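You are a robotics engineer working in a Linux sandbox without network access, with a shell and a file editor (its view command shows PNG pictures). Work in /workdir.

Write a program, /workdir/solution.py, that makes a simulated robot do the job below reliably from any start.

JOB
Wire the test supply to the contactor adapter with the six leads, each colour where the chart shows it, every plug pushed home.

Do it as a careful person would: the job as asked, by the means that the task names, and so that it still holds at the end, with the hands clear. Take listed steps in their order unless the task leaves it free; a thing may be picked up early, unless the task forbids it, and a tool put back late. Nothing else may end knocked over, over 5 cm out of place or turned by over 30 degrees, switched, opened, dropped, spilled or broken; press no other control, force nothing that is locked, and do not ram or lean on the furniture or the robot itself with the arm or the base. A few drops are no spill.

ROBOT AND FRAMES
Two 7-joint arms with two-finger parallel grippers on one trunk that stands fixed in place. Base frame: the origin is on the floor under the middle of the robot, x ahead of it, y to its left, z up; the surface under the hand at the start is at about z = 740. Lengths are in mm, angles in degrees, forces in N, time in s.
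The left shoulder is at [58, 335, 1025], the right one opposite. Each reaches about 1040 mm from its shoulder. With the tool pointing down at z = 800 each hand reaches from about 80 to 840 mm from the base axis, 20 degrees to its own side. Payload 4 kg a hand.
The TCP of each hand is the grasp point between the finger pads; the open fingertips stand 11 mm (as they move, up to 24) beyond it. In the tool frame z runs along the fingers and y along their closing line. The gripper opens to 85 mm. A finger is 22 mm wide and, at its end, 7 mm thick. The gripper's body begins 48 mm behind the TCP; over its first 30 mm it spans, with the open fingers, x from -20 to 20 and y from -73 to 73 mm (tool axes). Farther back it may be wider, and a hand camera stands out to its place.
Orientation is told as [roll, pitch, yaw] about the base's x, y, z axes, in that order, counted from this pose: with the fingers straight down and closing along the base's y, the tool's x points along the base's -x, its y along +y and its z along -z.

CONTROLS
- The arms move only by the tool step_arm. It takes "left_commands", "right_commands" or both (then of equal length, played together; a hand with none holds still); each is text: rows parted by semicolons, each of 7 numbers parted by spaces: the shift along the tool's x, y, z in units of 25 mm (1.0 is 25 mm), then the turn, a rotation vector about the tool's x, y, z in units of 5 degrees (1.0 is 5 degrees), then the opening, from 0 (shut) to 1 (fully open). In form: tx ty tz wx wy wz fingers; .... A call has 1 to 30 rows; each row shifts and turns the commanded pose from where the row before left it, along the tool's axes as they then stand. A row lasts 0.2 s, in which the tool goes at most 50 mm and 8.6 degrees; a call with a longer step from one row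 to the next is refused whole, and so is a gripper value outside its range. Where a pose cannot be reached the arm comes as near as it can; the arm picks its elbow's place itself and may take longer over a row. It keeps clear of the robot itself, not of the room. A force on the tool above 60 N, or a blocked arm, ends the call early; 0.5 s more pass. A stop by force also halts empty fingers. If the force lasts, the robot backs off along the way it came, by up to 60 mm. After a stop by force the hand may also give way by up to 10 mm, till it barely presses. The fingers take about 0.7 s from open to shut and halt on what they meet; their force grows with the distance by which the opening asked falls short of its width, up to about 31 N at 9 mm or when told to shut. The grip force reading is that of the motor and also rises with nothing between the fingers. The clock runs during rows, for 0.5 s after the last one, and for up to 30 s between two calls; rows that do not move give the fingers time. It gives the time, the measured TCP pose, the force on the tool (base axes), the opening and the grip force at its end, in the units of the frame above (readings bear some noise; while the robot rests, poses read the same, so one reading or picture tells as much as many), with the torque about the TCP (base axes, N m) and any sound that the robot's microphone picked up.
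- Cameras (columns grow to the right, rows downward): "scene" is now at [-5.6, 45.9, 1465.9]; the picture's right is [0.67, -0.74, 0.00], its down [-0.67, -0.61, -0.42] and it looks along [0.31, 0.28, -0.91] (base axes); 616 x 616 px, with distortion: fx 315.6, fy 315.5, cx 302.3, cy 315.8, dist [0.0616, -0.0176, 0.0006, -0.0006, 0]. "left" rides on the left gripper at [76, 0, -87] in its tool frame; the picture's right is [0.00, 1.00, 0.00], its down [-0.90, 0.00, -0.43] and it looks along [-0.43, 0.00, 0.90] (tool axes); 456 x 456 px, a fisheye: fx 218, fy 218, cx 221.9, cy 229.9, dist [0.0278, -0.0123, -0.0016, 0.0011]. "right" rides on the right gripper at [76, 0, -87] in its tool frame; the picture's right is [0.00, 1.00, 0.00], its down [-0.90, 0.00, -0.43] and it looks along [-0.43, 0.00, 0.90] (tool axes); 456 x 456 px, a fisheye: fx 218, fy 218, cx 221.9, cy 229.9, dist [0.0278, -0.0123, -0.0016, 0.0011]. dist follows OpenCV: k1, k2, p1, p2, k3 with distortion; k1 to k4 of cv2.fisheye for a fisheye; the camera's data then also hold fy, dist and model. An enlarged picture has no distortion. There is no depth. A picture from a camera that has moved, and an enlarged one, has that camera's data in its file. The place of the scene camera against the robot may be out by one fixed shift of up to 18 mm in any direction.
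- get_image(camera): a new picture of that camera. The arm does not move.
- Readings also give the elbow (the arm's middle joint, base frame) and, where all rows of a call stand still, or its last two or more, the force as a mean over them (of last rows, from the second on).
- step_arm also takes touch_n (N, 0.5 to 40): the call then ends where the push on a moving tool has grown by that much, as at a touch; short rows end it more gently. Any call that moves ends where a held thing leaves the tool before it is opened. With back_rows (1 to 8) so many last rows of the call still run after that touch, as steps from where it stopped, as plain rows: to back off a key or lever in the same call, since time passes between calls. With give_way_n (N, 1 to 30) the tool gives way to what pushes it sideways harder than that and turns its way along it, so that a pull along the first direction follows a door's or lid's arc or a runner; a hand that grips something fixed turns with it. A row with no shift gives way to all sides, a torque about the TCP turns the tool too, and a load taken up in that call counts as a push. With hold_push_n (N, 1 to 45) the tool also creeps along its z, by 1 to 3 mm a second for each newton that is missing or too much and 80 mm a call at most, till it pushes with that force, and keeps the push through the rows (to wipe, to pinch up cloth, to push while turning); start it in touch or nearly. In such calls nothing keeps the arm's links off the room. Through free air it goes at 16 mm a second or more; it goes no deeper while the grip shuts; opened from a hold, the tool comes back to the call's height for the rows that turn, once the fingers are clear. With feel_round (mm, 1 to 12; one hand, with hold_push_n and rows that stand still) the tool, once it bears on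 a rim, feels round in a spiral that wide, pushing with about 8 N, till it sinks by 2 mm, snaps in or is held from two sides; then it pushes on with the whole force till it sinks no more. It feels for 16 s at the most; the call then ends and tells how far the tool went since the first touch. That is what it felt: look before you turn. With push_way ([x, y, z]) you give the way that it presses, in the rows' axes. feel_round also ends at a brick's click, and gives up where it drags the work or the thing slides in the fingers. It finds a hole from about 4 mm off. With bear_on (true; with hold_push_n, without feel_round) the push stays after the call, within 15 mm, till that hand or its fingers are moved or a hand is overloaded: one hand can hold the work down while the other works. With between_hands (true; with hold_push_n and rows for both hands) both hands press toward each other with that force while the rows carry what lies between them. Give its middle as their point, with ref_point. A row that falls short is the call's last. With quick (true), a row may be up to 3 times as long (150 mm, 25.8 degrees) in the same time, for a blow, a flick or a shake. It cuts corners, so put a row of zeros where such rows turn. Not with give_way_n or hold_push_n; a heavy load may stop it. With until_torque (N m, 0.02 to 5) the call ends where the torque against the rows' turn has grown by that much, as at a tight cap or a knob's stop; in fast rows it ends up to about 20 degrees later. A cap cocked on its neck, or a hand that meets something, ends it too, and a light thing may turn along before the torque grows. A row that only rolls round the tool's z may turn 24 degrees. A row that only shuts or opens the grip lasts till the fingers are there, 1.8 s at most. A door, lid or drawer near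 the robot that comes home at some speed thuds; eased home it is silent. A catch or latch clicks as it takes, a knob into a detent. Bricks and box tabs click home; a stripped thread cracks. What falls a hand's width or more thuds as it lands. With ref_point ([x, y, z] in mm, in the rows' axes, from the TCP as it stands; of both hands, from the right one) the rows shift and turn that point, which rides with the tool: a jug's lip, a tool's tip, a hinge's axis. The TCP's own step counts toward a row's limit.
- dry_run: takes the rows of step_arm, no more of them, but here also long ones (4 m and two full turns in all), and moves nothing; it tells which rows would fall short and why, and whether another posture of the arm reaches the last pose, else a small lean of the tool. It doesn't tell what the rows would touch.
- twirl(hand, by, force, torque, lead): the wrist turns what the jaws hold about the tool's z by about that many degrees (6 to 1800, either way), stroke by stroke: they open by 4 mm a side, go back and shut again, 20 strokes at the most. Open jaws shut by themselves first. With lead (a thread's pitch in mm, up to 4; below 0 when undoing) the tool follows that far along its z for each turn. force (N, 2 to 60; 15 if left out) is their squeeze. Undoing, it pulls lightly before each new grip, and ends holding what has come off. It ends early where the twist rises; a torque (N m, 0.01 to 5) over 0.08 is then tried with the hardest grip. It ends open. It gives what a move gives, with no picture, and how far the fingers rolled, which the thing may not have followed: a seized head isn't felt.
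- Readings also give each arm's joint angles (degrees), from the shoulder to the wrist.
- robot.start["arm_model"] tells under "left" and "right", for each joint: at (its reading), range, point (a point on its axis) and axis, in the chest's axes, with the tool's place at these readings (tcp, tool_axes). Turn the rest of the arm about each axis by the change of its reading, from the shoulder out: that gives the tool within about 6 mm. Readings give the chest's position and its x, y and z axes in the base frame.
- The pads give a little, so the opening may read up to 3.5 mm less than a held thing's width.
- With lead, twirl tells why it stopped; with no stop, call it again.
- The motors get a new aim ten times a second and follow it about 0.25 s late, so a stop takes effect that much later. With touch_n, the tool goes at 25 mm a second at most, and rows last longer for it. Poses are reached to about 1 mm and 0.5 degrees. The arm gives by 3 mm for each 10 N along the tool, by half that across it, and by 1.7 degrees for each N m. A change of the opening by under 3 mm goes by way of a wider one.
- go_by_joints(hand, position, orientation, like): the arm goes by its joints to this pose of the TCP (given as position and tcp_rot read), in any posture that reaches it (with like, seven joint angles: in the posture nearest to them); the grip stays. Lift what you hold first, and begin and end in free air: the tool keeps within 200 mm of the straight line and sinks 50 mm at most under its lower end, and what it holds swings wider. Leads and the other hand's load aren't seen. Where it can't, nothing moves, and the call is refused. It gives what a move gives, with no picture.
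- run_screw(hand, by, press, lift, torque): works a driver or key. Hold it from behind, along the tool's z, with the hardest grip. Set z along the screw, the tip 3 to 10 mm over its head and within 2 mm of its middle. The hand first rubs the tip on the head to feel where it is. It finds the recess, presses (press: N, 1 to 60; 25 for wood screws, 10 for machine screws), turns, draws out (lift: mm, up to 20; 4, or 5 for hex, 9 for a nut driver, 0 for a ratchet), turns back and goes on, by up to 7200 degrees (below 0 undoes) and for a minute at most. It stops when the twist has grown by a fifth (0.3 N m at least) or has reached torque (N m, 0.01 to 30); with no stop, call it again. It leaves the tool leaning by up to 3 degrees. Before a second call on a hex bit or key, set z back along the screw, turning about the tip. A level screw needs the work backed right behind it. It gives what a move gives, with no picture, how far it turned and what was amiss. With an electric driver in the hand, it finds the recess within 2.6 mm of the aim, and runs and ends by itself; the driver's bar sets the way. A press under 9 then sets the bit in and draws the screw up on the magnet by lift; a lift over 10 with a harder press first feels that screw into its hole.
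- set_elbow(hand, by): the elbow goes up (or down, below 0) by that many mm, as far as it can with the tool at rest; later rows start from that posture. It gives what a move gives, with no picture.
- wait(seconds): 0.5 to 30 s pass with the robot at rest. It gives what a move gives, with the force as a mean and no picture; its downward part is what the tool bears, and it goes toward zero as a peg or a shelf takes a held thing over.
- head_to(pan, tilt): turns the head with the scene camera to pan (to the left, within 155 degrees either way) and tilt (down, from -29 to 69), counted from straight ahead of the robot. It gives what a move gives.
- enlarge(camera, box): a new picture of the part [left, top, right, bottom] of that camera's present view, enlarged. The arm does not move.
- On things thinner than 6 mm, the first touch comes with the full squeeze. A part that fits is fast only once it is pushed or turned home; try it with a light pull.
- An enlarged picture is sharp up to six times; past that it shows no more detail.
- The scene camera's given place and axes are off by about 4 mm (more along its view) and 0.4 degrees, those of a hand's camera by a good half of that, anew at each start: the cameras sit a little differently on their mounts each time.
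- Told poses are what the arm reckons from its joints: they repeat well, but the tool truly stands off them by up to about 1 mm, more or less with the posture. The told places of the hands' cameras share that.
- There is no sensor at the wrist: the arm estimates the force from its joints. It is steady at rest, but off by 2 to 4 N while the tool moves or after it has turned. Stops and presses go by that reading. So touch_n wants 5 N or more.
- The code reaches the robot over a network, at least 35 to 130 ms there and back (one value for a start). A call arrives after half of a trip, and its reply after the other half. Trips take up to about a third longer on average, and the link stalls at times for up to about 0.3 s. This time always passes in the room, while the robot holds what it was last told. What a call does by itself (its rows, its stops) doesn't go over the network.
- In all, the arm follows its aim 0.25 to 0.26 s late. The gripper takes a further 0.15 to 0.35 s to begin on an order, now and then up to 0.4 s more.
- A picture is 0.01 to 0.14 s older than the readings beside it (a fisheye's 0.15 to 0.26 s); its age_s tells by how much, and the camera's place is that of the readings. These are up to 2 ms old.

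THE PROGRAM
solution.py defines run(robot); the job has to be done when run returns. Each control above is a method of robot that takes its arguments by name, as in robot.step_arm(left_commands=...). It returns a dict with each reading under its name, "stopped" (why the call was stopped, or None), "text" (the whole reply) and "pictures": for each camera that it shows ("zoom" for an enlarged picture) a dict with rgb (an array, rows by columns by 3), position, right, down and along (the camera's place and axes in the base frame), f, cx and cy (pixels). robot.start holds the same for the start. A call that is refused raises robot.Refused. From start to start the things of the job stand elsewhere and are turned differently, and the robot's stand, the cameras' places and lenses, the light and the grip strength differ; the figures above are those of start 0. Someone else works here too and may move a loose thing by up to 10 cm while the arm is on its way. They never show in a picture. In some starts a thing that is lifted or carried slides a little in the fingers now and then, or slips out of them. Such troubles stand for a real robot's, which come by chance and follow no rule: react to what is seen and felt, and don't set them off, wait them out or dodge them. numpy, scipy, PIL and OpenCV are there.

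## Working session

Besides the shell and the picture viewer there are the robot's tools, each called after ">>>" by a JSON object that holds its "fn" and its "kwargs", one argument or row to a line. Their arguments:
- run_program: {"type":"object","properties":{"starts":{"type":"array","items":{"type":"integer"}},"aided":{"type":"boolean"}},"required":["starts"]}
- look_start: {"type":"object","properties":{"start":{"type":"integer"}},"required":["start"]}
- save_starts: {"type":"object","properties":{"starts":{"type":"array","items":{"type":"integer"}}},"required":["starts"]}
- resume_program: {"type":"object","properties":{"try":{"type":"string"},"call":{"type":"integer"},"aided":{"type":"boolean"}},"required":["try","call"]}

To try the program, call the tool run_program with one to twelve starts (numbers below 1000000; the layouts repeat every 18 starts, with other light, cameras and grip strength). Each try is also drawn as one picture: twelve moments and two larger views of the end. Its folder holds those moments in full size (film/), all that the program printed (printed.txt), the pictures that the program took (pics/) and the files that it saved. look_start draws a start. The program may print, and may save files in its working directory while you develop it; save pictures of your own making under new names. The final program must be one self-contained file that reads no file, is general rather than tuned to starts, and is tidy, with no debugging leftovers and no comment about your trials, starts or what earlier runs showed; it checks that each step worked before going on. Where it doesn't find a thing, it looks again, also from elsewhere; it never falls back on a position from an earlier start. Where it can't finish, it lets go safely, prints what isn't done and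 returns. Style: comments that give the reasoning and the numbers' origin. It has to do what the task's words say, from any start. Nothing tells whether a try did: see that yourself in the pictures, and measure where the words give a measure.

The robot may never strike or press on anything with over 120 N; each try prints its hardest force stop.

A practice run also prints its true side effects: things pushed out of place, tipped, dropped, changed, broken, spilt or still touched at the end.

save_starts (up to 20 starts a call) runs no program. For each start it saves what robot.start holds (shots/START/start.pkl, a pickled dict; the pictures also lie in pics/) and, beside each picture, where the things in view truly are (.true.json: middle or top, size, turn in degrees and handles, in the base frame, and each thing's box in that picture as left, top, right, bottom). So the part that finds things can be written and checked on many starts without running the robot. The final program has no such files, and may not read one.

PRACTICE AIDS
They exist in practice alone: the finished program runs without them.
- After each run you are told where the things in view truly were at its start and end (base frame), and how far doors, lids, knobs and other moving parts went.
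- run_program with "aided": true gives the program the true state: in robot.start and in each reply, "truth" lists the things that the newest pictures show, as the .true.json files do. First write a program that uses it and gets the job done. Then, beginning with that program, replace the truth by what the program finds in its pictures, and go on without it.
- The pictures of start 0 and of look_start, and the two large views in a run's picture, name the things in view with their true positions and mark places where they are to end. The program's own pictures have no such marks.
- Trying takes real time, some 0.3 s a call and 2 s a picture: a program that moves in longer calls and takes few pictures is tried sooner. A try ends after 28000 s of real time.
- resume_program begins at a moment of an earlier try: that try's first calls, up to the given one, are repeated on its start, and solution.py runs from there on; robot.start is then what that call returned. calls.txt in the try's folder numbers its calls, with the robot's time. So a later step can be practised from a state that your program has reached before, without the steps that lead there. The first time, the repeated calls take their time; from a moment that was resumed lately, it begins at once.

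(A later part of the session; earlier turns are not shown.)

```bash
cd /workdir && sed -n 1,360p src/p7_job.py
```

```text
# --------------------------------------------------------------------------- the job

BOX = {"left": "supply", "right": "adapter"}
MISHAPS = 10         # so many steps may fail with one lead before it is given up


def attempt(step, *arguments):
    """Run a step; tells whether it worked, and prints why not."""
    try:
        step(*arguments)
    except Trouble as trouble:
        print(f"Setback: {trouble}.")
        return False
    return True


class Job:
    def __init__(self, robot):
        self.body = Body(robot)
        self.bench = self.wiring = self.station = self.stances = self.approaches = None
        self.rests = {}
        self.first_sight = None  # the scene camera's picture of the bare boxes, and the panels in it
        self.surveyed = {}       # hand: its panel as the scene camera last saw it
        self.scene_errors = {}   # hand: how far from that its own camera finds the panel
        self.sighted = set()     # the hands that have measured their panel from close by
        self.filled = set()      # (hand, index) of the sockets that hold a plug
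        self.lying = {}          # colour: its plugs as last seen on the table
        self.in_hand = {}        # hand: its upright plug in the tool frame

    def socket_of(self, hand, colour):
        return hand, self.wiring[hand].index(colour)

    # Looking around

    def survey(self):
        """Find the boxes, read the chart and plan where the hands will work."""
        body = self.body
        view, first_pan = body.lenses["scene"], body.reading["head pan, tilt"][0]
        for pan in (0, 40, -40, None):
            for guess in spot_panels(view)[:2]:
                self.choose_rests(guess.middle)
                self.rest(*HANDS)
                close = body.zoom("scene", guess.middle, 260)
                panels = find_panels(close, guess.middle)
                if panels:
                    self.bench, self.first_sight = Bench(panels), (close, panels)
                    self.surveyed = dict(self.bench.panels)
                    self.wiring = read_chart(body.zoom("scene", self.bench.point(160, 0, 100), 260), self.bench)
                if self.wiring:
                    table = np.array([self.bench.point(back, left, -45)
                                      for back in range(-260, -70, 10) for left in range(-250, 350, 10)])
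                    body.gains = {camera: colour_gains(first, table) for camera, first in body.first_views.items()}
                    self.plan()
                    return
            if pan is not None:
                view = body.look_toward(first_pan + pan)
        raise Trouble("the boxes or the chart were not found")

    def plan(self):
        self.body.room_gap = self.room_gap
        self.choose_rests(self.bench.middle)
        self.approaches = Approaches(self.body.arms, self.bench)
        self.station, self.stances = choose_station(self.body.arms, self.bench, self.approaches.rolls)

    def choose_rests(self, work):
        """At rest a hand is beside the work and so high that it hides nothing from the scene camera."""
        for hand, side in SIDE.items():
            aside = np.clip(side * work[1] + 440, 330, 700)
            place = np.array([420 - 0.35 * (aside - 330), side * aside, 1170])
            # With the camera facing away from the shoulder, the last joint is in the middle of its range.
            self.rests[hand] = pose(place, heading_of(self.body.arms[hand].shoulder - place), 0)

    def follow_boxes(self):
        """With the hands at rest, see whether a box has been shifted: they stand loose."""
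        (before, panels), view = self.first_sight, self.body.zoom("scene", self.bench.middle, 260)
        for hand, panel in zip(HANDS, panels):
            now = follow_panel(before, view, panel, SIDE[hand])
            if now and np.abs(now.sockets - self.surveyed[hand].sockets).max() > 5:
                self.surveyed[hand] = now
                self.bench.panels[hand] = Panel(now.middle + self.scene_errors.get(hand, 0), now.heading)
                self.sighted.discard(hand)
                self.plan()

    def find_lead(self, colour):
        """Look for a lead with the scene camera: where it was last seen, then all over the bench."""
        places = [self.bench.point(-190, left, -45) for left in (-10, -250, 230)]
        if self.lying.get(colour):
            places.insert(0, self.lying[colour][0].middle)
        searches = [(place, TABLE_Z) for place in places] + [(self.bench.middle, SOCKET_Z)]
        searches += [(self.bench.point(back, left, -45), TABLE_Z)
                     for back, left in ((-150, 110), (-150, -130), (-150, 450), (-30, 330), (-30, -300))]
        found = []
        for place, height in searches:
            view = self.body.zoom("scene", place, 170)
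            # Seen at the wrong height, a plug seems to lie inside a box or to float beside it.
            plugs = [plug for plug in find_lying_plugs(view, colour, place, 200, height)
                     if -15 < self.bench.gap(np.array([[*plug.middle, BODY_RADIUS]])) < 2]
            found += [plug for plug in plugs if not any(known.covers(plug.middle) for known in found)]
            if len(plugs) == 2 or len(found) >= 2:
                return plugs if len(plugs) == 2 else found[:2]
        if not found:
            self.body.look_toward(heading_of(self.bench.middle))
            raise Trouble(f"the {colour} lead was not found")
        return found

    # Getting about

    def is_at(self, hand, goal):
        return np.abs(change_between(self.body.aim[hand], goal)).max() < 4

    def room_gap(self, hand, balls):
        """The gap between an arm's balls and the things on the bench, or a lead that hangs from the other."""
        gap, other = self.bench.gap(balls, self.filled), OTHER[hand]
        if list(self.body.holds) == [other] and self.is_at(other, self.stances[other].holding[self.body.holds[other]]):
            gap = np.minimum(gap, gap_between(balls, rod(self.station - 30 * UP, self.station + 240 * UP, 20, 10)))
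        return gap

    def rest(self, *hands):
        """Take empty hands up and out of the way."""
        body = self.body
        for hand in sorted(hands, key=lambda h: -body.aim[h][2]):
            if body.aim[hand][2] < 900:      # among plugs and cables
                self.get_clear(hand)
            for tries in itertools.count():
                if self.is_at(hand, self.rests[hand]):
                    break
                try:
                    body.reach(hand, self.rests[hand], stray=np.inf if tries else STRAY)
                except NoWay:
                    if tries == 4:
                        raise
                    self.withdraw(hand, 80, [UP] if tries > 1 and body.aim[hand][2] < 1100 else None)

    def get_clear(self, hand):
        """Take an empty hand out from among the cables, feeling for a snag.

        A cable that has fallen over a knuckle wedges behind it when the hand rises.  It slides off
        when it pulls across the hand: so the hand stays low, stands upright and goes back and aside,
        farther than a loop reaches (140 mm), before it rises.
        """
        body, bench = self.body, self.bench
        if bench.local(body.aim[hand][:3])[0] < bench.local(self.station)[0] + 55:     # not over the boxes
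            self.withdraw(hand, 70, touch_n=6)
            return
        self.withdraw(hand, 32, [k * UP - level(body.aim[hand][3]) for k in (0.15, 1.2)], touch_n=8)
        start = body.aim[hand]
        front = start[:3] - np.clip(bench.local(start[:3])[0] + 110, 60, 90) * bench.axes[0]
        for side, least_tilt in ((1, 0), (0.3, -16), (1 if body.holds else -1, 0), (0, 40)):
            aside = 85 * side * SIDE[hand] * bench.axes[1]
            tilt = min(range(least_tilt, 41, 8), key=lambda t: t / 16 + body.arms[hand].easiest(
                pose(front + aside + 50 * UP, start[3], t), self.approaches.rolls[hand])[0])    # as the reach allows
            goals = [pose(front + share * aside + up * UP, start[3], tilt) for up in (0, 25, 50) for share in (1, 0.6)]
            rising = [UP + aside / 200, UP + aside / 200 - 0.4 * bench.axes[0], UP - 0.5 * bench.axes[0]]
            if self.take_freest(hand, goals, touch_n=6) and self.withdraw(hand, 110, rising, touch_n=6):
                return
            body.glide({hand: start}, touch_n=8)
        self.withdraw(hand, 150, [UP])       # pulled straight up, a plug comes out before its box is dragged

    def take_freest(self, hand, goals, **options):
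        """Move a hand straight to the first of some goals, unless the way to another is freer."""
        body = self.body
        gaps = [body.room_gap(hand, hand_balls(tcp_of(goal), tool_axes(goal))) for goal in goals]
        costs = [body.cost_of([{hand: goal}]) + k / 2 + max(0, min(25, max(gaps) - 10) - gaps[k])
                 for k, goal in enumerate(goals)]
        return body.glide({hand: goals[np.argmin(costs)]}, 0.6, **options)

    def withdraw(self, hand, distance, ways=None, **options):
        """Move a hand back from where it is, by the first of some ways unless another is freer."""
        body = self.body
        back, out = -tool_axes(body.aim[hand])[:, 2], unit(self.rests[hand][:3] + UP - body.aim[hand][:3])
        ways = ways or (back + UP, UP, out + UP, out, out * [1, 1, 0.01])
        # Near the shoulder a leaning hand folds the elbow to its stop, so it may also stand up.
        return self.take_freest(hand, [shifted(body.aim[hand], distance * unit(way)) * [1, 1, 1, 1, lean]
                                       for way in ways for lean in (1, 1 - distance / 160)], **options)

    def travel(self, hand, goal, then, roll=0):
        """Bring an empty hand to a pose; by way of a place above it if there is no direct way."""
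        body = self.body
        try:
            body.reach(hand, goal, then, roll)
        except NoWay:
            halfway = change_between(goal, self.rests[hand]) / 2
            vias = [goal + halfway * [1, 1, 1, 0, 1], shifted(goal, 120 * UP), goal + halfway, self.rests[hand]]
            costs = [next(body.ways_to(hand, via, [goal, *then], roll))[0] for via in vias]
            body.reach(hand, vias[np.argmin(costs)], [goal, *then] if min(costs) < STRAIN_LIMIT else (), roll)
            body.reach(hand, goal, then, roll)

    def carry(self, *moves):
        """Straight moves of both hands while they hold the lead, feeling for a snag."""
        body = self.body
        for done, goals in enumerate(moves):
            starts = dict(body.aim)
            try:
                body.prepare(*moves[done:])
                if not body.glide(goals, ease=0.5, touch_n=10):
                    body.glide(starts, touch_n=10)
                    raise Trouble("the lead snagged between the hands")
            except NoWay:        # then one after the other, first the hand whose move slackens the lead
                for hand in sorted(goals, key=lambda h: np.linalg.norm((goals[h] - body.aim[OTHER[h]])[:3])):
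                    body.reach(hand, goals[hand], (), self.approaches.rolls[hand], stray=50)

    def levelling(self):
        """The moves that bring the hands abreast.  If one is over the other, it first draws the cable away
        from the lower hand, over whose knuckles it would fall as it slackens."""
        body, stances = self.body, self.stances
        low, high = sorted(HANDS, key=lambda hand: body.aim[hand][2])
        moves = [{low: stances[low].dodging, high: stances[high].leading[body.holds[high]]},
                 {hand: stances[hand].abreast for hand in HANDS}]
        return moves if self.is_under(low) else moves[1:]

    def is_under(self, hand):
        return self.body.aim[hand][2] < self.body.aim[OTHER[hand]][2] - 170

    # Poses at the sockets

    def over_socket(self, hand, colour, up, back=0.0, tilt=TILT):
        """The pose that holds an upright plug's tip `up` over its socket."""
        socket, panel = self.socket_of(hand, colour), self.bench.panels[hand]
        heading = panel.heading + self.approaches.best(socket, self.filled)[1]
        return pose(panel.sockets[socket[1]] + (GRIP_AT + up) * UP - back * level(heading), heading, tilt)

    def spread(self, hand, colour):
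        """Over the boxes, above the cables that are in, and clear of the other arm at its socket.

        As far as the arm's reach allows, the plug leans toward the chart, so that the cable falls
        that way and leaves the sockets in front free.
        """
        arms, rolls, other = self.body.arms, self.approaches.rolls, OTHER[hand]
        over = {h: self.over_socket(h, colour, 125, 35) for h in HANDS}
        missing = max(0, 210 - np.linalg.norm(over["left"][:3] - over["right"][:3]))
        place = over[hand][:3] + SIDE[hand] * missing / 2 * self.bench.axes[1]
        at_socket = arms[other].easiest(self.over_socket(other, colour, 0), rolls[other])[1]

        def cost(option):
            strain, balls = arms[hand].easiest(option, rolls[hand])
            return (strain + max(0, 70 - gap_between(balls, at_socket)) / 10
                    + (option[4] + abs(option[3] - over[hand][3]) / 2) / 10)

        return min((pose(place, over[hand][3] + swing, tilt)
                    for swing in range(-30, 31, 10) for tilt in (15, 22, 29, 36)), key=cost)

    # Taking up a lead

    def draw_free(self, hand):
        """Raise a flat plug straight up and lower it again till the other lies on the table.

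        Two leads may lie hooked like links of a chain.  The other lead then drops off where this one
        hangs, which is over its own loop and so well clear of the boxes.
        """
        body = self.body
        body.nudge(hand, 130 * UP, 1.0, ease=0.5)
        # At 500 mm the free plug is 130 mm over the table, higher than a hooked loop stands up.
        tops = [pose((*body.aim[hand][:2], TABLE_Z + up), body.aim[hand][3], 0) for up in range(500, 280, -30)]
        top = next((p for p in tops if body.cost_of([{hand: p}]) < STRAIN_LIMIT / 2), None)
        if top is not None:
            self.draw(hand, top)
            body.glide({hand: tops[-1]}, 2.0, ease=0.5)

    def lift_off(self, hand, spot):
        """The pose that holds a flat plug with the cable nearly taut, as straight over the other's spot
        on the table as the arm can come."""
        arm, home = self.body.arms[hand], self.stances[hand].holding[FLAT]
        home = shifted(home, (TABLE_Z - 14 - self.station[2]) * UP)
        out = (spot - self.station) * [1, 1, 0]
        return next((p for p in (shifted(home, share * out) for share in np.linspace(1, 0.2, 9))
                     if max(arm.easiest(shifted(p, up * UP), self.approaches.rolls[hand])[0] for up in (0, 90)) < 3), home)

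    def choose_plug(self, plugs, hands):
        """The hand and plug for the easiest pick, with its pose."""
        options = []
        for hand, plug in itertools.product(hands, plugs):
            arm = self.body.arms[hand]
            own_side = SIDE[hand] * (plug.middle - self.station) @ self.bench.axes[1]
            for grip, gap in lying_grips(plug, self.bench, self.filled):
                strain = max(arm.easiest(p)[0] for p in (grip, shifted(grip, 130 * UP)))
                options.append((strain + 12 * plug.clutter.mean() + (max(0, 16 - gap) / 4) ** 2
                                + abs(grip[4]) / 24 - own_side / 150, gap, hand, plug, grip))
        _, gap, *choice = min(options, key=lambda option: option[0])
        if gap < -4:
            raise Trouble("there is no room for the hand beside the plugs")
        return choice

    def pick_up(self, colour):
        """Take a lead off the table by one plug and let the other hang at the station."""
        body = self.body
        self.lying[colour] = self.find_lead(colour)
        hand, plug, grip = self.choose_plug(self.lying[colour], HANDS)
        body.opening[hand] = AJAR
        # The lead may be moved meanwhile, so the hand looks twice on its way down.
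        for height, reach in ((130, 140), (45, 75)):
            self.travel(hand, shifted(grip, height * UP), [grip])
            plugs = find_lying_plugs(body.zoom(hand, plug.middle, reach), colour, plug.middle, reach,
                                     TABLE_Z if plug.middle[2] < SOCKET_Z else SOCKET_Z)
            if height == 45:
                plugs = [p for p in plugs if p.covers(plug.middle) and p.axis @ plug.axis > 0.9]
            if not plugs:
                raise Trouble(f"the {colour} plug is not where it was seen")
            _, plug, grip = self.choose_plug(plugs, [hand])
        body.count_from_here(hand)
        body.glide({hand: shifted(grip, 16 * UP)}, 0.4)
        if not body.glide({hand: grip}, 0.8, touch_n=8) and body.pose(hand)[2] > grip[2] + 3.5:
            body.nudge(hand, -3.5 * UP)          # bearing on it, the opening fingers wipe it aside
            body.set_fingers(hand, 48)
            raise Trouble(f"the fingers met something beside the {colour} plug")
        body.grip(hand, FLAT)
        self.draw_free(hand)
        # The hand turns round while the free plug lies on the table, where it cannot swing.
        start, holding = self.lift_off(hand, plug.middle + HANGING[FLAT][1] * plug.axis), self.stances[hand].holding[FLAT]
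        body.reach(hand, start, [shifted(start, 90 * UP)], self.approaches.rolls[hand], stray=70)
        self.draw(hand, shifted(start, 90 * UP))
        body.prepare({hand: holding})
        body.glide({hand: holding}, 3.2, ease=1)

    def grip_seated(self, hand, colour, higher=0.0):
        """Take hold of a plug in its socket.  Others may hide it, so the fingers tell whether it is there."""
        body = self.body
        body.opening[hand] = AJAR
        grip = self.over_socket(hand, colour, higher - PIN)
        self.travel(hand, self.over_socket(hand, colour, 70, 70), [grip], self.approaches.rolls[hand])
        body.glide({hand: self.over_socket(hand, colour, 25, 30)}, 0.8, rest=1)
        body.count_from_here(hand)
        body.glide({hand: grip}, 1.0)
        try:
            self.grip_in_socket(hand)
        except EmptyHand:
            self.filled.discard(self.socket_of(hand, colour))
            raise

    def grip_in_socket(self, hand):
        """Shut on a plug that cannot give way, and go where it draws the hand: a side load jams the pin."""
        before = self.body.pose(hand)
        self.body.grip(hand, UPRIGHT)
        self.body.nudge(hand, (self.body.pose(hand) - before)[:3] * [1.2, 1.2, 0])

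    def pull_out(self, hand, colour):
        """Take a seated plug out again, so that its partner can hang at the station."""
        body = self.body
        for holder in list(body.holds):
            self.draw(holder, self.spread(holder, colour))
        self.rest(hand)
        self.grip_seated(hand, colour)
        self.filled.discard(self.socket_of(hand, colour))
        body.nudge(hand, 50 * UP, 1.2, rest=2)
        self.sight_held(hand, colour, fresh=True)
        self.draw(hand, self.spread(hand, colour) if len(body.holds) == 2 else self.over_socket(hand, colour, 90, 35))

    def draw(self, hand, goal):
        """Move a hand with a lead at 25 mm/s, feeling for a snag.  So slowly, a lying plug also
        stands up and leaves the table without a swing."""
        body, start = self.body, self.body.aim[hand][:3]
        if not body.glide({hand: goal}, min(5.0, np.linalg.norm(goal[:3] - start) / 25), touch_n=7):
            back = start - body.aim[hand][:3]
            body.nudge(hand, back * 30 / max(30, np.linalg.norm(back)), 0.6)
            self.put_down()
            raise Trouble("the lead snagged")

    def raise_lead(self, hand):
        """Bring the only hand that holds the lead to where the free plug hangs at the station."""
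        body, goal = self.body, self.stances[hand].holding[self.body.holds[hand]]
        if self.is_at(hand, goal):
```

```bash
cd /workdir && sed -n 360,720p src/p7_job.py
```

```text
        if self.is_at(hand, goal):
            return
        self.rest(OTHER[hand])
        # By way of a higher place, since the free plug may lie among the seated ones.
        roll = self.approaches.rolls[hand]
        high = next((p for p in (shifted(goal, up * UP) for up in (50, 35, 20))
                     if body.arms[hand].easiest(p, roll)[0] < 3), goal)
        try:
            body.prepare({hand: high}, {hand: goal})
        except NoWay:
            body.reach(hand, high, [goal], roll, stray=70)
        self.draw(hand, high)
        body.glide({hand: goal}, 2.2, ease=1)

    def put_down(self):
        """Lay the lead on the table in front of the boxes and let go."""
        body, bench = self.body, self.bench
        *lower, hand = sorted(body.holds, key=lambda h: body.aim[h][2])
        for other in lower:
            body.let_go(other)
        above, aside = self.stances[hand].abreast, np.zeros(3)
        try:
            self.rest(OTHER[hand])
            if bench.local(body.aim[hand][:3])[0] > bench.local(self.station)[0] + 20:
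                # From over the boxes, where the lead's other end may be fast, it goes low and gently.
                body.glide({hand: shifted(above, -70 * UP)}, touch_n=7)
            else:
                # A cable lowered in a heap keeps its kinks, so it is drawn out toward the box's outer end.
                body.reach(hand, above, stray=60)
                aside = np.clip(230 * SIDE[hand] - bench.local(above[:3])[1], -170, 170) * bench.axes[1]
        finally:             # even from the wrong place, the lead is lowered rather than dropped
            if hand in body.holds:
                low = shifted(body.aim[hand], (TABLE_Z + 45 - body.aim[hand][2]) * UP)
                self.take_freest(hand, [shifted(low, share * aside) for share in (1, 0.5, 0)], touch_n=8)
                body.let_go(hand, 40)

    # Taking a plug out of the air

    def sight_hanging(self, hand, colour, expected, reach):
        """Where to grip the hanging plug, or None."""
        for wider in (reach, 85):
            middle = expected + (BODY_MIDDLE - GRIP_AT) * UP
            plug, merit = find_hanging_plug(self.body.zoom(hand, middle, wider + 32), colour, middle, wider)
            if merit > 0.39:
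                return plug.at(GRIP_AT)
        return None

    def sight_held(self, hand, colour, fresh=False):
        """The plug in a hand as its camera sees it now, and that picture."""
        tcp, axes = self.body.tool(hand)
        if fresh:
            self.in_hand[hand] = Plug(GRIP + (BODY_MIDDLE - GRIP_AT) * UP @ axes, UP @ axes)
        expected = Plug(tcp + axes @ self.in_hand[hand].middle, axes @ (self.in_hand[hand].axis * [1, 0, 1]))
        view = self.body.zoom(hand, expected.at(24), 47)
        plug, merit = find_held_plug(view, colour, expected)
        # One picture gives the lean toward the camera only to about 3 degrees, so it is averaged.
        plug = Plug(plug.middle, plug.axis + expected.axis * (not fresh)) if merit > 0.33 else expected
        self.in_hand[hand] = Plug((plug.middle - tcp) @ axes, plug.axis @ axes)
        return plug, view

    def check_grip(self, hand, colour, leeway=1.0):
        """An upright plug must sit well in the pads and stand out far enough to go home."""
        plug, axes = self.in_hand[hand], tool_axes(pose((0, 0, 0), 0, TILT))
        ahead, _, above = axes @ (plug.at(GRIP_AT) - GRIP) / leeway
        if not (-9.5 < ahead < 7 and -6 < above < 5 and abs(Plug(GRIP, axes @ plug.axis).lean(0)) < 12 * leeway):
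            self.body.holds[hand] = ASKEW
            raise Trouble(f"the {colour} plug sits askew in the {hand} hand")

    def close_in(self, hand, colour, tilt):
        """Bring a hand's open fingers round the plug that hangs in front of, or between, them."""
        body, stance, seen = self.body, self.stances[hand], []
        lookouts = [p for p in (stance.watching, stance.waiting) if not self.is_at(hand, p)]
        for _ in range(9):
            expected = np.mean(seen[-3:], 0) if seen else self.station
            place = self.sight_hanging(hand, colour, expected, 25 if seen else 40)
            if place is None:
                if not lookouts:
                    raise Trouble(f"the free {colour} plug does not hang at the station")
                body.opening[hand], seen = FULL_OPEN, []         # a finger may hide it
                body.glide({hand: lookouts.pop(0)}, 1.0, rest=3)
                continue
            if seen and np.linalg.norm(place - body.pose(hand)[:3]) < 3.5:
                break
            seen.append(place)           # a swinging plug is awaited in the middle of its swing
            body.count_from_here(hand)
            body.glide({hand: pose(np.mean(seen[-3:], 0), stance.catching[3], tilt)}, 0.6, ease=0.5, rest=1)

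    def catch(self, hand, colour):
        """Take the hanging plug.  If a kink in its cable makes it lean, it is taken a second time with
        the hand leaning to match."""
        body, tilt = self.body, TILT
        for again in (False, True):
            self.close_in(hand, colour, tilt)
            body.grip(hand, UPRIGHT)
            place, heading = body.aim[hand][:3], body.aim[hand][3]
            lean = self.sight_held(hand, colour, fresh=True)[0].lean(heading)
            if again or abs(lean) < 9:
                break
            body.let_go(hand, 48)
            tilt = next((t for t in np.linspace(TILT - lean, TILT, 5)
                         if body.cost_of([{hand: pose(place, heading, t)}]) < STRAIN_LIMIT), TILT)
        self.check_grip(hand, colour)

    def catch_free_plug(self, colour):
        (holder,) = self.body.holds
        hand, stance = OTHER[holder], self.stances[OTHER[holder]]
        self.raise_lead(holder)
        self.body.set_fingers(hand, 55)
        self.travel(hand, stance.waiting, [stance.watching, stance.catching], self.approaches.rolls[hand])
        self.body.glide({hand: stance.watching}, 0.6)
        self.catch(hand, colour)

    def take_anew(self, hand, colour):
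        """Let a hand's plug hang from the other hand, and take it again upright."""
        body, stances, other = self.body, self.stances, OTHER[hand]
        moves = [] if self.is_under(hand) else self.levelling()
        # A flat plug lies across the hand: its cable end has to come under the other hand.
        low = stances[hand].catching
        self.carry(*moves, {other: stances[other].holding[body.holds[other]],
                            hand: shifted(low, -14 * (body.holds[hand] == FLAT) * level(low[3]))})
        body.let_go(hand, 48)
        self.catch(hand, colour)

    # Plugging in

    def sight_panel(self, hand):
        """Correct a panel's place with its hand's camera."""
        panel = self.bench.panels[hand]
        free = 6 - sum(owner == hand for owner, _ in self.filled)
        # With few sockets free the search stays under half their spacing, lest one be taken for the next.
        panel, rings = fit_panel(self.body.zoom(hand, panel.middle, 95), panel, 34 if free == 6 else 19)
        if rings >= 0.5 * free:
            self.bench.panels[hand] = panel
            self.scene_errors.setdefault(hand, panel.middle - self.surveyed[hand].middle)
            self.sighted.add(hand)
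        elif free == 6:
            raise Trouble(f"the {BOX[hand]}'s sockets are not where they were seen")

    def line_up(self, hand, colour):
        """Bring the plug upright with its tip 4 mm over the socket; gives the tip's height, and
        whether any socket showed where it should."""
        body, index = self.body, self.socket_of(hand, colour)[1]
        for look in range(4):
            plug, view = self.sight_held(hand, colour)
            self.check_grip(hand, colour, 1.25)      # a new grip is far more work here than at the station
            panel, rings = fit_panel(view, self.bench.panels[hand], 3)
            if look and rings > 0.6:
                self.bench.panels[hand] = panel
            goal = body.pose(hand)
            lean = plug.lean(goal[3])
            if abs(lean) > 4:            # a picture gives the lean to about 2.5 degrees
                goal[4] = np.clip(goal[4] + lean, TILT - 8, TILT + 8)
            tip = tcp_of(goal) + tool_axes(goal) @ self.in_hand[hand].at(0)
            miss = self.bench.panels[hand].sockets[index] + 4 * UP - tip
            goal = shifted(goal, miss)
            body.count_from_here(hand)
            body.glide({hand: goal}, 0.2 + np.linalg.norm(miss) / 70, rest=1)
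            if np.linalg.norm(miss) < 2:
                break
        return 4 + body.pose(hand)[2] - goal[2], rings > 0.6

    def press(self, hand, depth):
        """Tell the hand to go down, then take the load off.

        The leaning hand gives by 0.55 mm for each newton, so going 10 mm too far presses with 18 N.
        """
        body = self.body
        slack = body.aim[hand][2] - body.pose(hand)[2]
        body.nudge(hand, -depth * UP, depth / 20)
        body.nudge(hand, (body.pose(hand)[2] + slack - body.aim[hand][2]) * UP)

    def find_hole(self, hand, colour):
        """Get the pin a few mm into its socket; gives the hand's height with the tip on the rim."""
        body = self.body
        for _ in range(3):
            height, in_place = self.line_up(hand, colour)
            rim = body.pose(hand)[2] - height
            self.press(hand, height + 6)         # the first 8 mm take 3 N; a pin that missed stays on the rim
            if rim - body.pose(hand)[2] < 2.8:
                body.play({hand: np.zeros((3, 6))}, hold_push_n=14, feel_round=4,
                          push_way=(-UP @ body.told[hand][1]).tolist())
                body.count_from_here(hand)
                body.check_holds()
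            if rim - body.pose(hand)[2] >= 2.8:
                return rim
            body.nudge(hand, 10 * UP, rest=1)
            if not in_place:
                break
        else:
            body.holds[hand] = ASKEW
        self.sighted.discard(hand)
        raise Trouble(f"the {colour} plug did not enter the {BOX[hand]}")

    def plug_in(self, hand, colour):
        body, before = self.body, self.body.snapped

        def home():
            return body.snapped > before

        try:
            rim = self.find_hole(hand, colour)
            for again in range(4):
                if again and not home():
                    # A plug held askew stops short; set free, it stands up straight in its socket.
                    body.let_go(hand)
                    self.grip_in_socket(hand)
                if not home():       # the last 6 mm take 10 N
                    self.press(hand, np.clip(PIN - rim + body.pose(hand)[2], 0, PIN) + 10 + again)
            if not home():
                body.holds[hand] = ASKEW
                raise Trouble(f"the {colour} plug did not snap home in the {BOX[hand]}")
        except Trouble:
            if hand in body.holds:
                body.nudge(hand, 40 * UP, 1.0)
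            elif home():
                self.filled.add(self.socket_of(hand, colour))
            raise
        self.filled.add(self.socket_of(hand, colour))
        self.leave_plug(hand)

    def leave_plug(self, hand):
        self.body.let_go(hand)
        self.rest(hand)

    def carry_over(self, colour):
        """Take both upright plugs from the station to over the boxes."""
        moves = self.levelling() if any(map(self.is_under, HANDS)) else []
        self.carry(*moves, {hand: self.spread(hand, colour) for hand in HANDS})

    def connect(self, hand, colour):
        """From over the boxes, seat a hand's plug and take the hand away."""
        if hand not in self.sighted:
            self.sight_panel(hand)
        near = {hand: self.over_socket(hand, colour, 35)}
        self.body.prepare(near, {hand: self.over_socket(hand, colour, -PIN)})
        self.body.glide(near, ease=0.5)
        self.plug_in(hand, colour)

    # The whole job

    def next_step(self, colour):
        """Whatever brings a lead nearer to its sockets from the state that it is in."""
        body = self.body
        seated = [hand for hand in HANDS if self.socket_of(hand, colour) in self.filled]
        unready = [hand for hand, how in body.holds.items() if how != UPRIGHT]
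        if not body.holds:
            self.rest(*HANDS)
            self.follow_boxes()
        if seated and body.holds and not unready:
            self.connect(OTHER[seated[0]], colour)
        elif seated:
            self.pull_out(seated[0], colour)
        elif not body.holds:
            self.pick_up(colour)
        elif len(body.holds) == 1:
            self.catch_free_plug(colour)
        elif unready:
            self.take_anew(min(unready, key=lambda hand: body.aim[hand][2]), colour)
        else:
            self.carry_over(colour)
            self.connect("right", colour)

    def is_wired(self, colour):
        return all(self.socket_of(hand, colour) in self.filled for hand in HANDS)

    def wire(self, colour):
        """Take one lead from wherever it is to both its sockets; it ends with empty hands."""
        body, mishaps, stuck = self.body, 0, 0
        for _ in range(5 * MISHAPS):
            if self.is_wired(colour) or mishaps == MISHAPS:
                break
            holds = dict(body.holds)
            # A step that has failed twice without changing anything will not work from here.
            worked = attempt(self.put_down) if stuck >= 2 and holds else attempt(self.next_step, colour)
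            mishaps += not worked
            stuck = 0 if worked or holds != body.holds else stuck + 1
        if body.holds and not attempt(self.put_down):
            for hand in list(body.holds):
                body.let_go(hand)

    def measure_rises(self, camera, rises):
        """Add to each plug's list how far above the others in its box a camera sees it."""
        if camera in HANDS:
            self.travel(camera, self.stances[camera].overlooking, (), self.approaches.rolls[camera])
        panels = self.bench.panels if camera in HANDS else self.surveyed
        view = self.body.zoom(camera, np.mean([panel.middle for panel in panels.values()], 0) + 25 * UP, 150)
        for hand, panel in panels.items():
            seen = {index: plug_rise(view, self.wiring[hand][index], panel.sockets[index])
                    for owner, index in rises if owner == hand}
            for index, rise in seen.items():
                rises[hand, index].append(rise - np.median([0, *filter(np.isfinite, seen.values())]))

    def inspect(self):
        """Look at the seated plugs and press the doubtful ones again; gives the sockets where that failed.

        A picture gives a rise to about 1 mm unless something hides the plug, and reaching in among
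        the cables is a risk in itself.  So a plug that was heard to snap home is doubted only if all
        views speak against it, or, while a pop is unexplained, most of those that show it.
        """
        body, rises = self.body, {socket: [] for socket in self.filled}

        def doubtful(socket):
            shown = list(filter(np.isfinite, rises[socket])) or [np.inf]
            return np.median(shown) > 2 if body.snapped < len(self.filled) else min(shown) > 4

        if attempt(self.rest, *HANDS):
            attempt(self.follow_boxes)
        self.measure_rises("scene", rises)
        for hand in HANDS:
            if body.snapped < len(self.filled) or any(map(doubtful, rises)):
                attempt(self.measure_rises, hand, rises)
                attempt(self.rest, hand)
        return {socket for socket in sorted(rises, key=lambda s: -np.clip(rises[s], 0, 9).sum())
                if doubtful(socket) and not attempt(self.push_home, *socket)}

    def push_home(self, hand, index):
        """Press a plug once more, held so high that its whole pin could still go in."""
        body, before = self.body, self.body.snapped
        try:
            self.grip_seated(hand, self.wiring[hand][index], 5)
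            for _ in range(4):
                height = body.pose(hand)[2]
                self.press(hand, 12)
                if body.snapped > before or height - body.pose(hand)[2] < 1.5:
                    break
                body.let_go(hand)
                self.grip_in_socket(hand)
        finally:
            self.leave_plug(hand)

    def wire_all(self):
        """Wire the leads, and inspect them after any pop and at the end; gives the sockets that are
        not in order."""
        body, failures = self.body, dict.fromkeys(self.approaches.order(self.wiring), 0)

        def to_do():
            return [colour for colour, count in failures.items() if count < 3 and not self.is_wired(colour)]

        for _ in range(8):
            body.snapped = len(self.filled)
            while to_do() and body.snapped >= len(self.filled):
                colour = min(to_do(), key=failures.get)
                self.wire(colour)
                failures[colour] += not self.is_wired(colour)
            failed = self.inspect()
            if not (failed or to_do() or body.snapped < len(self.filled)):
                break
        attempt(self.rest, *HANDS)
        return sorted(failed | set(itertools.product(HANDS, range(6))) - self.filled)
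```

```bash
cd /workdir && cat dev/tr.sh dev/mk.sh dev/full.py dev/few.py dev/x6.py; ls dev; dev/tr.sh 042_start885839 10 62
```

```text
#!/bin/bash
# tr.sh RUN FROM TO [q]
f=$(ls /workdir/runs/$1*/trace.txt | head -1)
awk -v a=$2 -v b=$3 '/^#/{n=substr($1,2)+0} n>=a&&n<=b' $f | if [ "$4" = q ]; then sed 's/step_ //; s/find_//; s/_plug//' | grep -v "enlar\|REFUSED" | cut -c1-260; else sed 's/ q\[[^]]*\]//g; s/step_ //; s/find_//; s/_plug//; s/\[[0-9]*|/[/' | grep -v "enlar\|REFUSED" | cut -c1-170; fi | head -70
#!/bin/bash
# dev build: parts + spy + experiment
cd /workdir; cat src/p*.py dev/spy.py "$@" > solution.py; python3 -m py_compile solution.py
_run=run
def run(robot):
    global print
    import builtins,traceback
    spy=Spy(robot,False); globals()['SPY']=spy
    def say(*a,**k):
        if 'file' in k: return builtins.print(*a,**k)
        builtins.print(f'#{spy.n}',*a); builtins.print('>>>',*a,file=spy.f,flush=True)
    print=say
    def logged(name,show):
        f=globals()[name]
        def g(*a,**k):
            r=f(*a,**k)
            with np.printoptions(precision=2,suppress=True): spy.say('      '+name+' '+show(r,*a),False)
            return r
        globals()[name]=g
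    def tru(c,p):
        T=[np.array(t['centre']) for t in spy.plugs(c)]
        return f' off {min((p.at(29)-t for t in T),key=np.linalg.norm).round(1)}' if T else ''
    logged('find_hanging_plug',lambda r,v,c,e,reach:f'{c} {r[0].middle.round(1)} ax {r[0].axis} merit {r[1]:.2f} vs expected {(r[0].middle-e).round(1)}'+tru(c,r[0]))
    logged('find_held_plug',lambda r,v,c,e:f'{c} {r[0].middle.round(1)} ax {r[0].axis} merit {r[1]:.2f} vs expected {(r[0].middle-e.middle).round(1)}'+tru(c,r[0]))
    logged('find_lying_plugs',lambda r,v,c,*a:c+' '+'; '.join(f'{p.middle.round(1)} hd {heading_of(p.axis):.0f} cl {p.clutter}'+tru(c,p) for p in r))
    logged('fit_panel',lambda r,v,p,reach:f'{r[0].middle.round(1)} hd {r[0].heading:.1f} rings {r[1]:.1f} moved {(r[0].middle-p.middle).round(1)}')
    logged('follow_panel',lambda r,a,b,p,s:f'{s} '+('None' if r is None else f'{(r.middle-p.middle).round(1)} {r.heading-p.heading:.0f}'))
    logged('plug_rise',lambda r,v,c,s:f'{c} {r:.1f}')
    _wire=Job.wire
    def wire(s,c):
        spy.say(f'===== {c}',False); _wire(s,c); spy.save()
    Job.wire=wire
    try: MAIN(spy)
    except Exception: print(traceback.format_exc()[-1500:])
    finally: spy.save()
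def MAIN(robot):
    _run(robot)
MISHAPS=5
def setup(robot):
    globals()['mount_error']=lambda *a:np.zeros(3)
    job=Job(robot); body=job.body
    job.bench=Bench([Panel([644.3,73.5,785],.1),Panel([643.5,-80,785],.1)])
    job.wiring={'left':['brown','black','grey','blue','green','red'],'right':['brown','grey','black','green','blue','red']}
    job.follow_boxes=lambda:None; job.surveyed=dict(job.bench.panels); job.plan(); job.sighted=set(HANDS)
    job.bench.panels=dict(left=Panel([634,67.8,785.6],.2),right=Panel([633,-84.1,785.4],-.3))
    job.filled=set(itertools.product(HANDS,range(3))); body.snapped=6
    body.holds={h:UPRIGHT for h in HANDS}; body.opening={h:0 for h in HANDS}
    return job,body
def MAIN(robot):
    job,body=setup(robot)
    def pics():
        for h in HANDS: robot.get_image(camera=h)
        body.zoom('scene',job.station+150*UP,170)
    _glide=body.glide
    def glide(*a,**k):
        r=_glide(*a,**k); pics(); return r
    body.glide=glide; pics()
    if OLD: attempt(job.carry,*job.levelling()[1:])
    attempt(job.carry_over,'green')
a1.py
a10.py
a11.py
a12.py
a13.py
a14.py
a15.py
a16.py
a17.py
a18.py
a19.py
a2.py
a20.py
a21.py
a22.py
a23.py
a3.py
a4.py
a5.py
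a6.py
a7.py
a8.py
a9.py
b1.py
b10.py
b11.py
b12.py
b13.py
b14.py
b2.py
b3.py
b4.py
b5.py
b6.py
b7.py
b8.py
b9.py
c34.py
draw.py
e1.py
e10.py
e11.py
e12.py
e13.py
e14.py
e15.py
e2.py
e3.py
e4.py
e5.py
e6.py
e7.py
e8.py
e9.py
ed.py
ends.py
env.py
few.py
full.py
kin0.py
lib0.py
lib1.py
mk.sh
mock.py
mocks.sh
mockslip.py
model0.py
mont.py
mq.sh
pics.py
spy.py
tr.sh
which.py
x1.py
x2.py
x2head.py
x3.py
x4.py
x5.py
x6.py
#10 [31.4] reach<travel | r [367.6,-301.7,896.0] [0,134] F[-0.3,-0.1,3.1] w22.7
      lyings black [ 373.7 -299.7  746.5] hd 135 cl [0.   0.02]; [ 405.1 -269.2  746.5] hd 135 cl [0.01 0.03]
#12 [33.9] reach<travel | r [373.1,-298.8,811.5] [0,135] F[-0.1,0.7,3.0] w22.7
      lyings black [ 373.4 -299.5  746.5] hd 134 cl [0.   0.01]; [ 404.3 -268.5  746.5] hd 134 cl [0.01 0.02]
#14 [35.6] pick_up<next_step | r [374.0,-300.4,781.2] [0,134] F[0.6,0.7,2.7] w22.7
#15 [37.0] pick_up<next_step | r [373.5,-300.1,765.6] [0,134] F[-1.4,-0.4,1.7] w22.7
#16 [38.2] set_fingers<grip | r [373.9,-300.3,765.5] [0,134] F[-1.8,-0.6,1.4] w12.8
#17 [39.7] nudge<draw_free | r [374.2,-299.7,896.3] [0,134] F[-2.6,0.0,-1.9] w12.8
#18 [53.3] draw<draw_free | r [373.7,-298.7,1223.4] [0,134] F[2.1,0.8,-0.4] w12.5
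#19 [55.9] draw_free<pick_up | r [374.2,-299.4,1043.5] [0,134] F[1.1,0.6,0.9] w12.5
#20 [63.1] go_by by_joints<reach | r [250.9,-211.2,1042.8] [-30,-27] F[3.0,-3.5,0.4] w12.8
#21 [67.2] draw<pick_up | r [251.3,-211.4,1132.5] [-30,-27] F[-0.3,1.0,-0.3] w12.8
#22 [71.4] pick_up<next_step | r [492.1,-48.3,1159.7] [-30,-27] F[-0.7,-0.4,-2.3] w12.8
#23 [72.8] set_fingers<catch_free | l [419.4,332.4,1183.5] [0,180] F[-1.7,0.1,-2.3] w55.2
#24 [77.4] reach<travel | l [542.1,7.0,883.5] [-40,-77] F[-4.0,0.0,-1.0] w55.2
#25 [78.6] catch_free<next_step | l [553.7,-41.3,864.2] [-40,-77] F[-3.1,-0.9,-2.7] w55.2
      hanging black [558.5 -89.3 836.5] ax [0.02 0.03 1.  ] merit 0.76 vs expected [-4.9 -4.7  2.5]
#27 [80.3] close_in<catch | l [556.5,-80.1,856.2] [-40,-77] F[-3.0,-1.0,-1.3] w55.2
      hanging black [557.4 -88.3 836.4] ax [0.03 0.03 1.  ] merit 0.75 vs expected [-1.3  0.7 -0.1]
#29 [82.1] set_fingers<grip | l [556.4,-80.0,856.4] [-40,-77] F[-3.0,-0.9,-1.2] w12.5
      held black [558.  -87.4 836.5] ax [-0.01  0.03  1.  ] merit 0.66 vs expected [-0.3  1.4 -0.2]
#31 [84.7] go_by by_joints<swing_elbow | r [492.3,-47.5,1159.5] [-30,-27] F[-0.8,0.6,-2.7] w12.5
#32 [86.2] go_by by_joints<swing_elbow | r [492.4,-48.9,1159.9] [-30,-27] F[-0.9,1.0,-1.4] w12.5
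#33 [90.6] carry<take_anew | l [578.5,5.5,894.8] [-36,-77] F[-0.7,0.0,-0.9] w12.5 | r [507.4,-88.5,1114.2] [-30,-27] F[0.1,0.3,0.4] w12.5
#34 [92.1] go_by by_joints<swing_elbow | r [507.6,-88.3,1114.2] [-30,-27] F[0.4,0.0,0.7] w12.5
#35 [97.4] carry<take_anew | l [599.1,21.8,1005.7] [-22,-77] F[1.7,0.9,-0.6] w12.5 | r [459.9,-103.2,1006.3] [-22,-27] F[-1.2,-0.3,0.2] w12.5
#36 [99.0] go_by by_joints<swing_elbow | r [459.8,-103.4,1005.3] [-22,-27] F[-1.0,-0.4,-0.5] w12.5
#37 [100.9] reach<carry | l [551.7,-38.0,1142.7] [-18,-77] F[1.1,-0.3,0.3] w12.5
>>> Setback: the right arm has no free way to its goal.
#38 [108.5] carry<take_anew | l [598.5,22.0,1005.9] [-22,-77] F[0.8,1.3,-0.9] w12.5 | r [459.9,-103.3,1006.4] [-22,-27] F[0.4,0.2,0.1] w12.5
#39 [110.7] reach<carry | l [552.5,-37.4,1141.8] [-18,-77] F[0.5,0.6,0.4] w12.5
>>> Setback: the right arm has no free way to its goal.
#40 [112.0] set_fingers<let_go | r [459.9,-103.3,1006.5] [-22,-27] F[0.7,0.1,0.3] w22.4
#41 [118.7] go_by by_joints<reach | r [321.8,-611.3,1183.5] [0,134] F[1.3,2.4,2.3] w22.4
#42 [120.5] reach<put_down | l [598.9,21.6,1006.0] [-22,-77] F[0.4,1.1,-0.4] w12.5
#43 [131.0] take_freest<put_down | l [697.7,112.8,798.4] [-22,-77] F[-0.8,-1.2,-0.2] w12.5
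#44 [132.3] set_fingers<let_go | l [697.6,112.8,798.3] [-22,-77] F[-0.5,-0.3,-0.2] w40.3
#45 [135.9] take_freest<withdraw | l [695.0,126.9,867.4] [-22,-77] F[0.6,-0.6,1.2] w40.3
#46 [140.2] reach<rest | l [417.1,331.9,1182.5] [0,179] F[2.0,-0.8,0.9] w40.3
      follow_panel 1 [0. 0. 0.] 0
      follow_panel -1 [0. 0. 0.] 0
      lyings black 
      lyings black [587.7 -24.6 746.5] hd 12 cl [0.2  0.32]; [701.4 107.4 746.5] hd 23 cl [0.16 0.15]
#50 [149.8] reach<travel | l [697.3,107.5,898.3] [-15,23] F[2.0,0.2,1.8] w23.7
      lyings black [703.6 107.3 746.5] hd 24 cl [0.22 0.21]
#52 [152.1] reach<travel | l [699.0,107.1,813.3] [-15,24] F[1.3,-0.5,1.6] w23.7
      lyings black [702.7 105.9 746.5] hd 24 cl [0.21 0.15]
#54 [154.0] pick_up<next_step | l [699.2,105.2,783.6] [-15,24] F[3.3,-0.6,1.2] w23.7
#55 [155.4] pick_up<next_step | l [699.4,105.2,767.5] [-15,24] F[0.0,0.4,-0.2] w23.7
#56 [156.5] set_fingers<grip | l [699.4,105.2,767.3] [-15,24] F[0.1,0.9,-0.1] w12.5
#57 [158.1] nudge<draw_free | l [698.8,105.0,897.7] [-15,24] F[-0.7,1.0,0.8] w12.5
>>> Setback: the left arm has no free way to its goal.
>>> Setback: the left arm has no free way to its goal.
>>> Setback: the left arm has no free way to its goal.
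#58 [167.5] reach<put_down | l [594.9,87.3,953.0] [0,153] F[-0.3,0.8,-1.5] w12.8
#59 [172.5] reach<put_down | l [599.3,21.1,1005.9] [-22,-78] F[-2.8,0.5,0.2] w12.8
#60 [183.0] take_freest<put_down | l [698.6,112.5,797.5] [-22,-77] F[-0.9,-0.5,-1.7] w12.5
#61 [184.3] set_fingers<let_go | l [698.7,112.6,798.4] [-22,-77] F[-0.6,0.5,-1.9] w40.3
===== grey
#62 [187.7] take_freest<withdraw | l [695.3,125.7,867.0] [-22,-77] F[0.0,0.1,-2.0] w40.3
```

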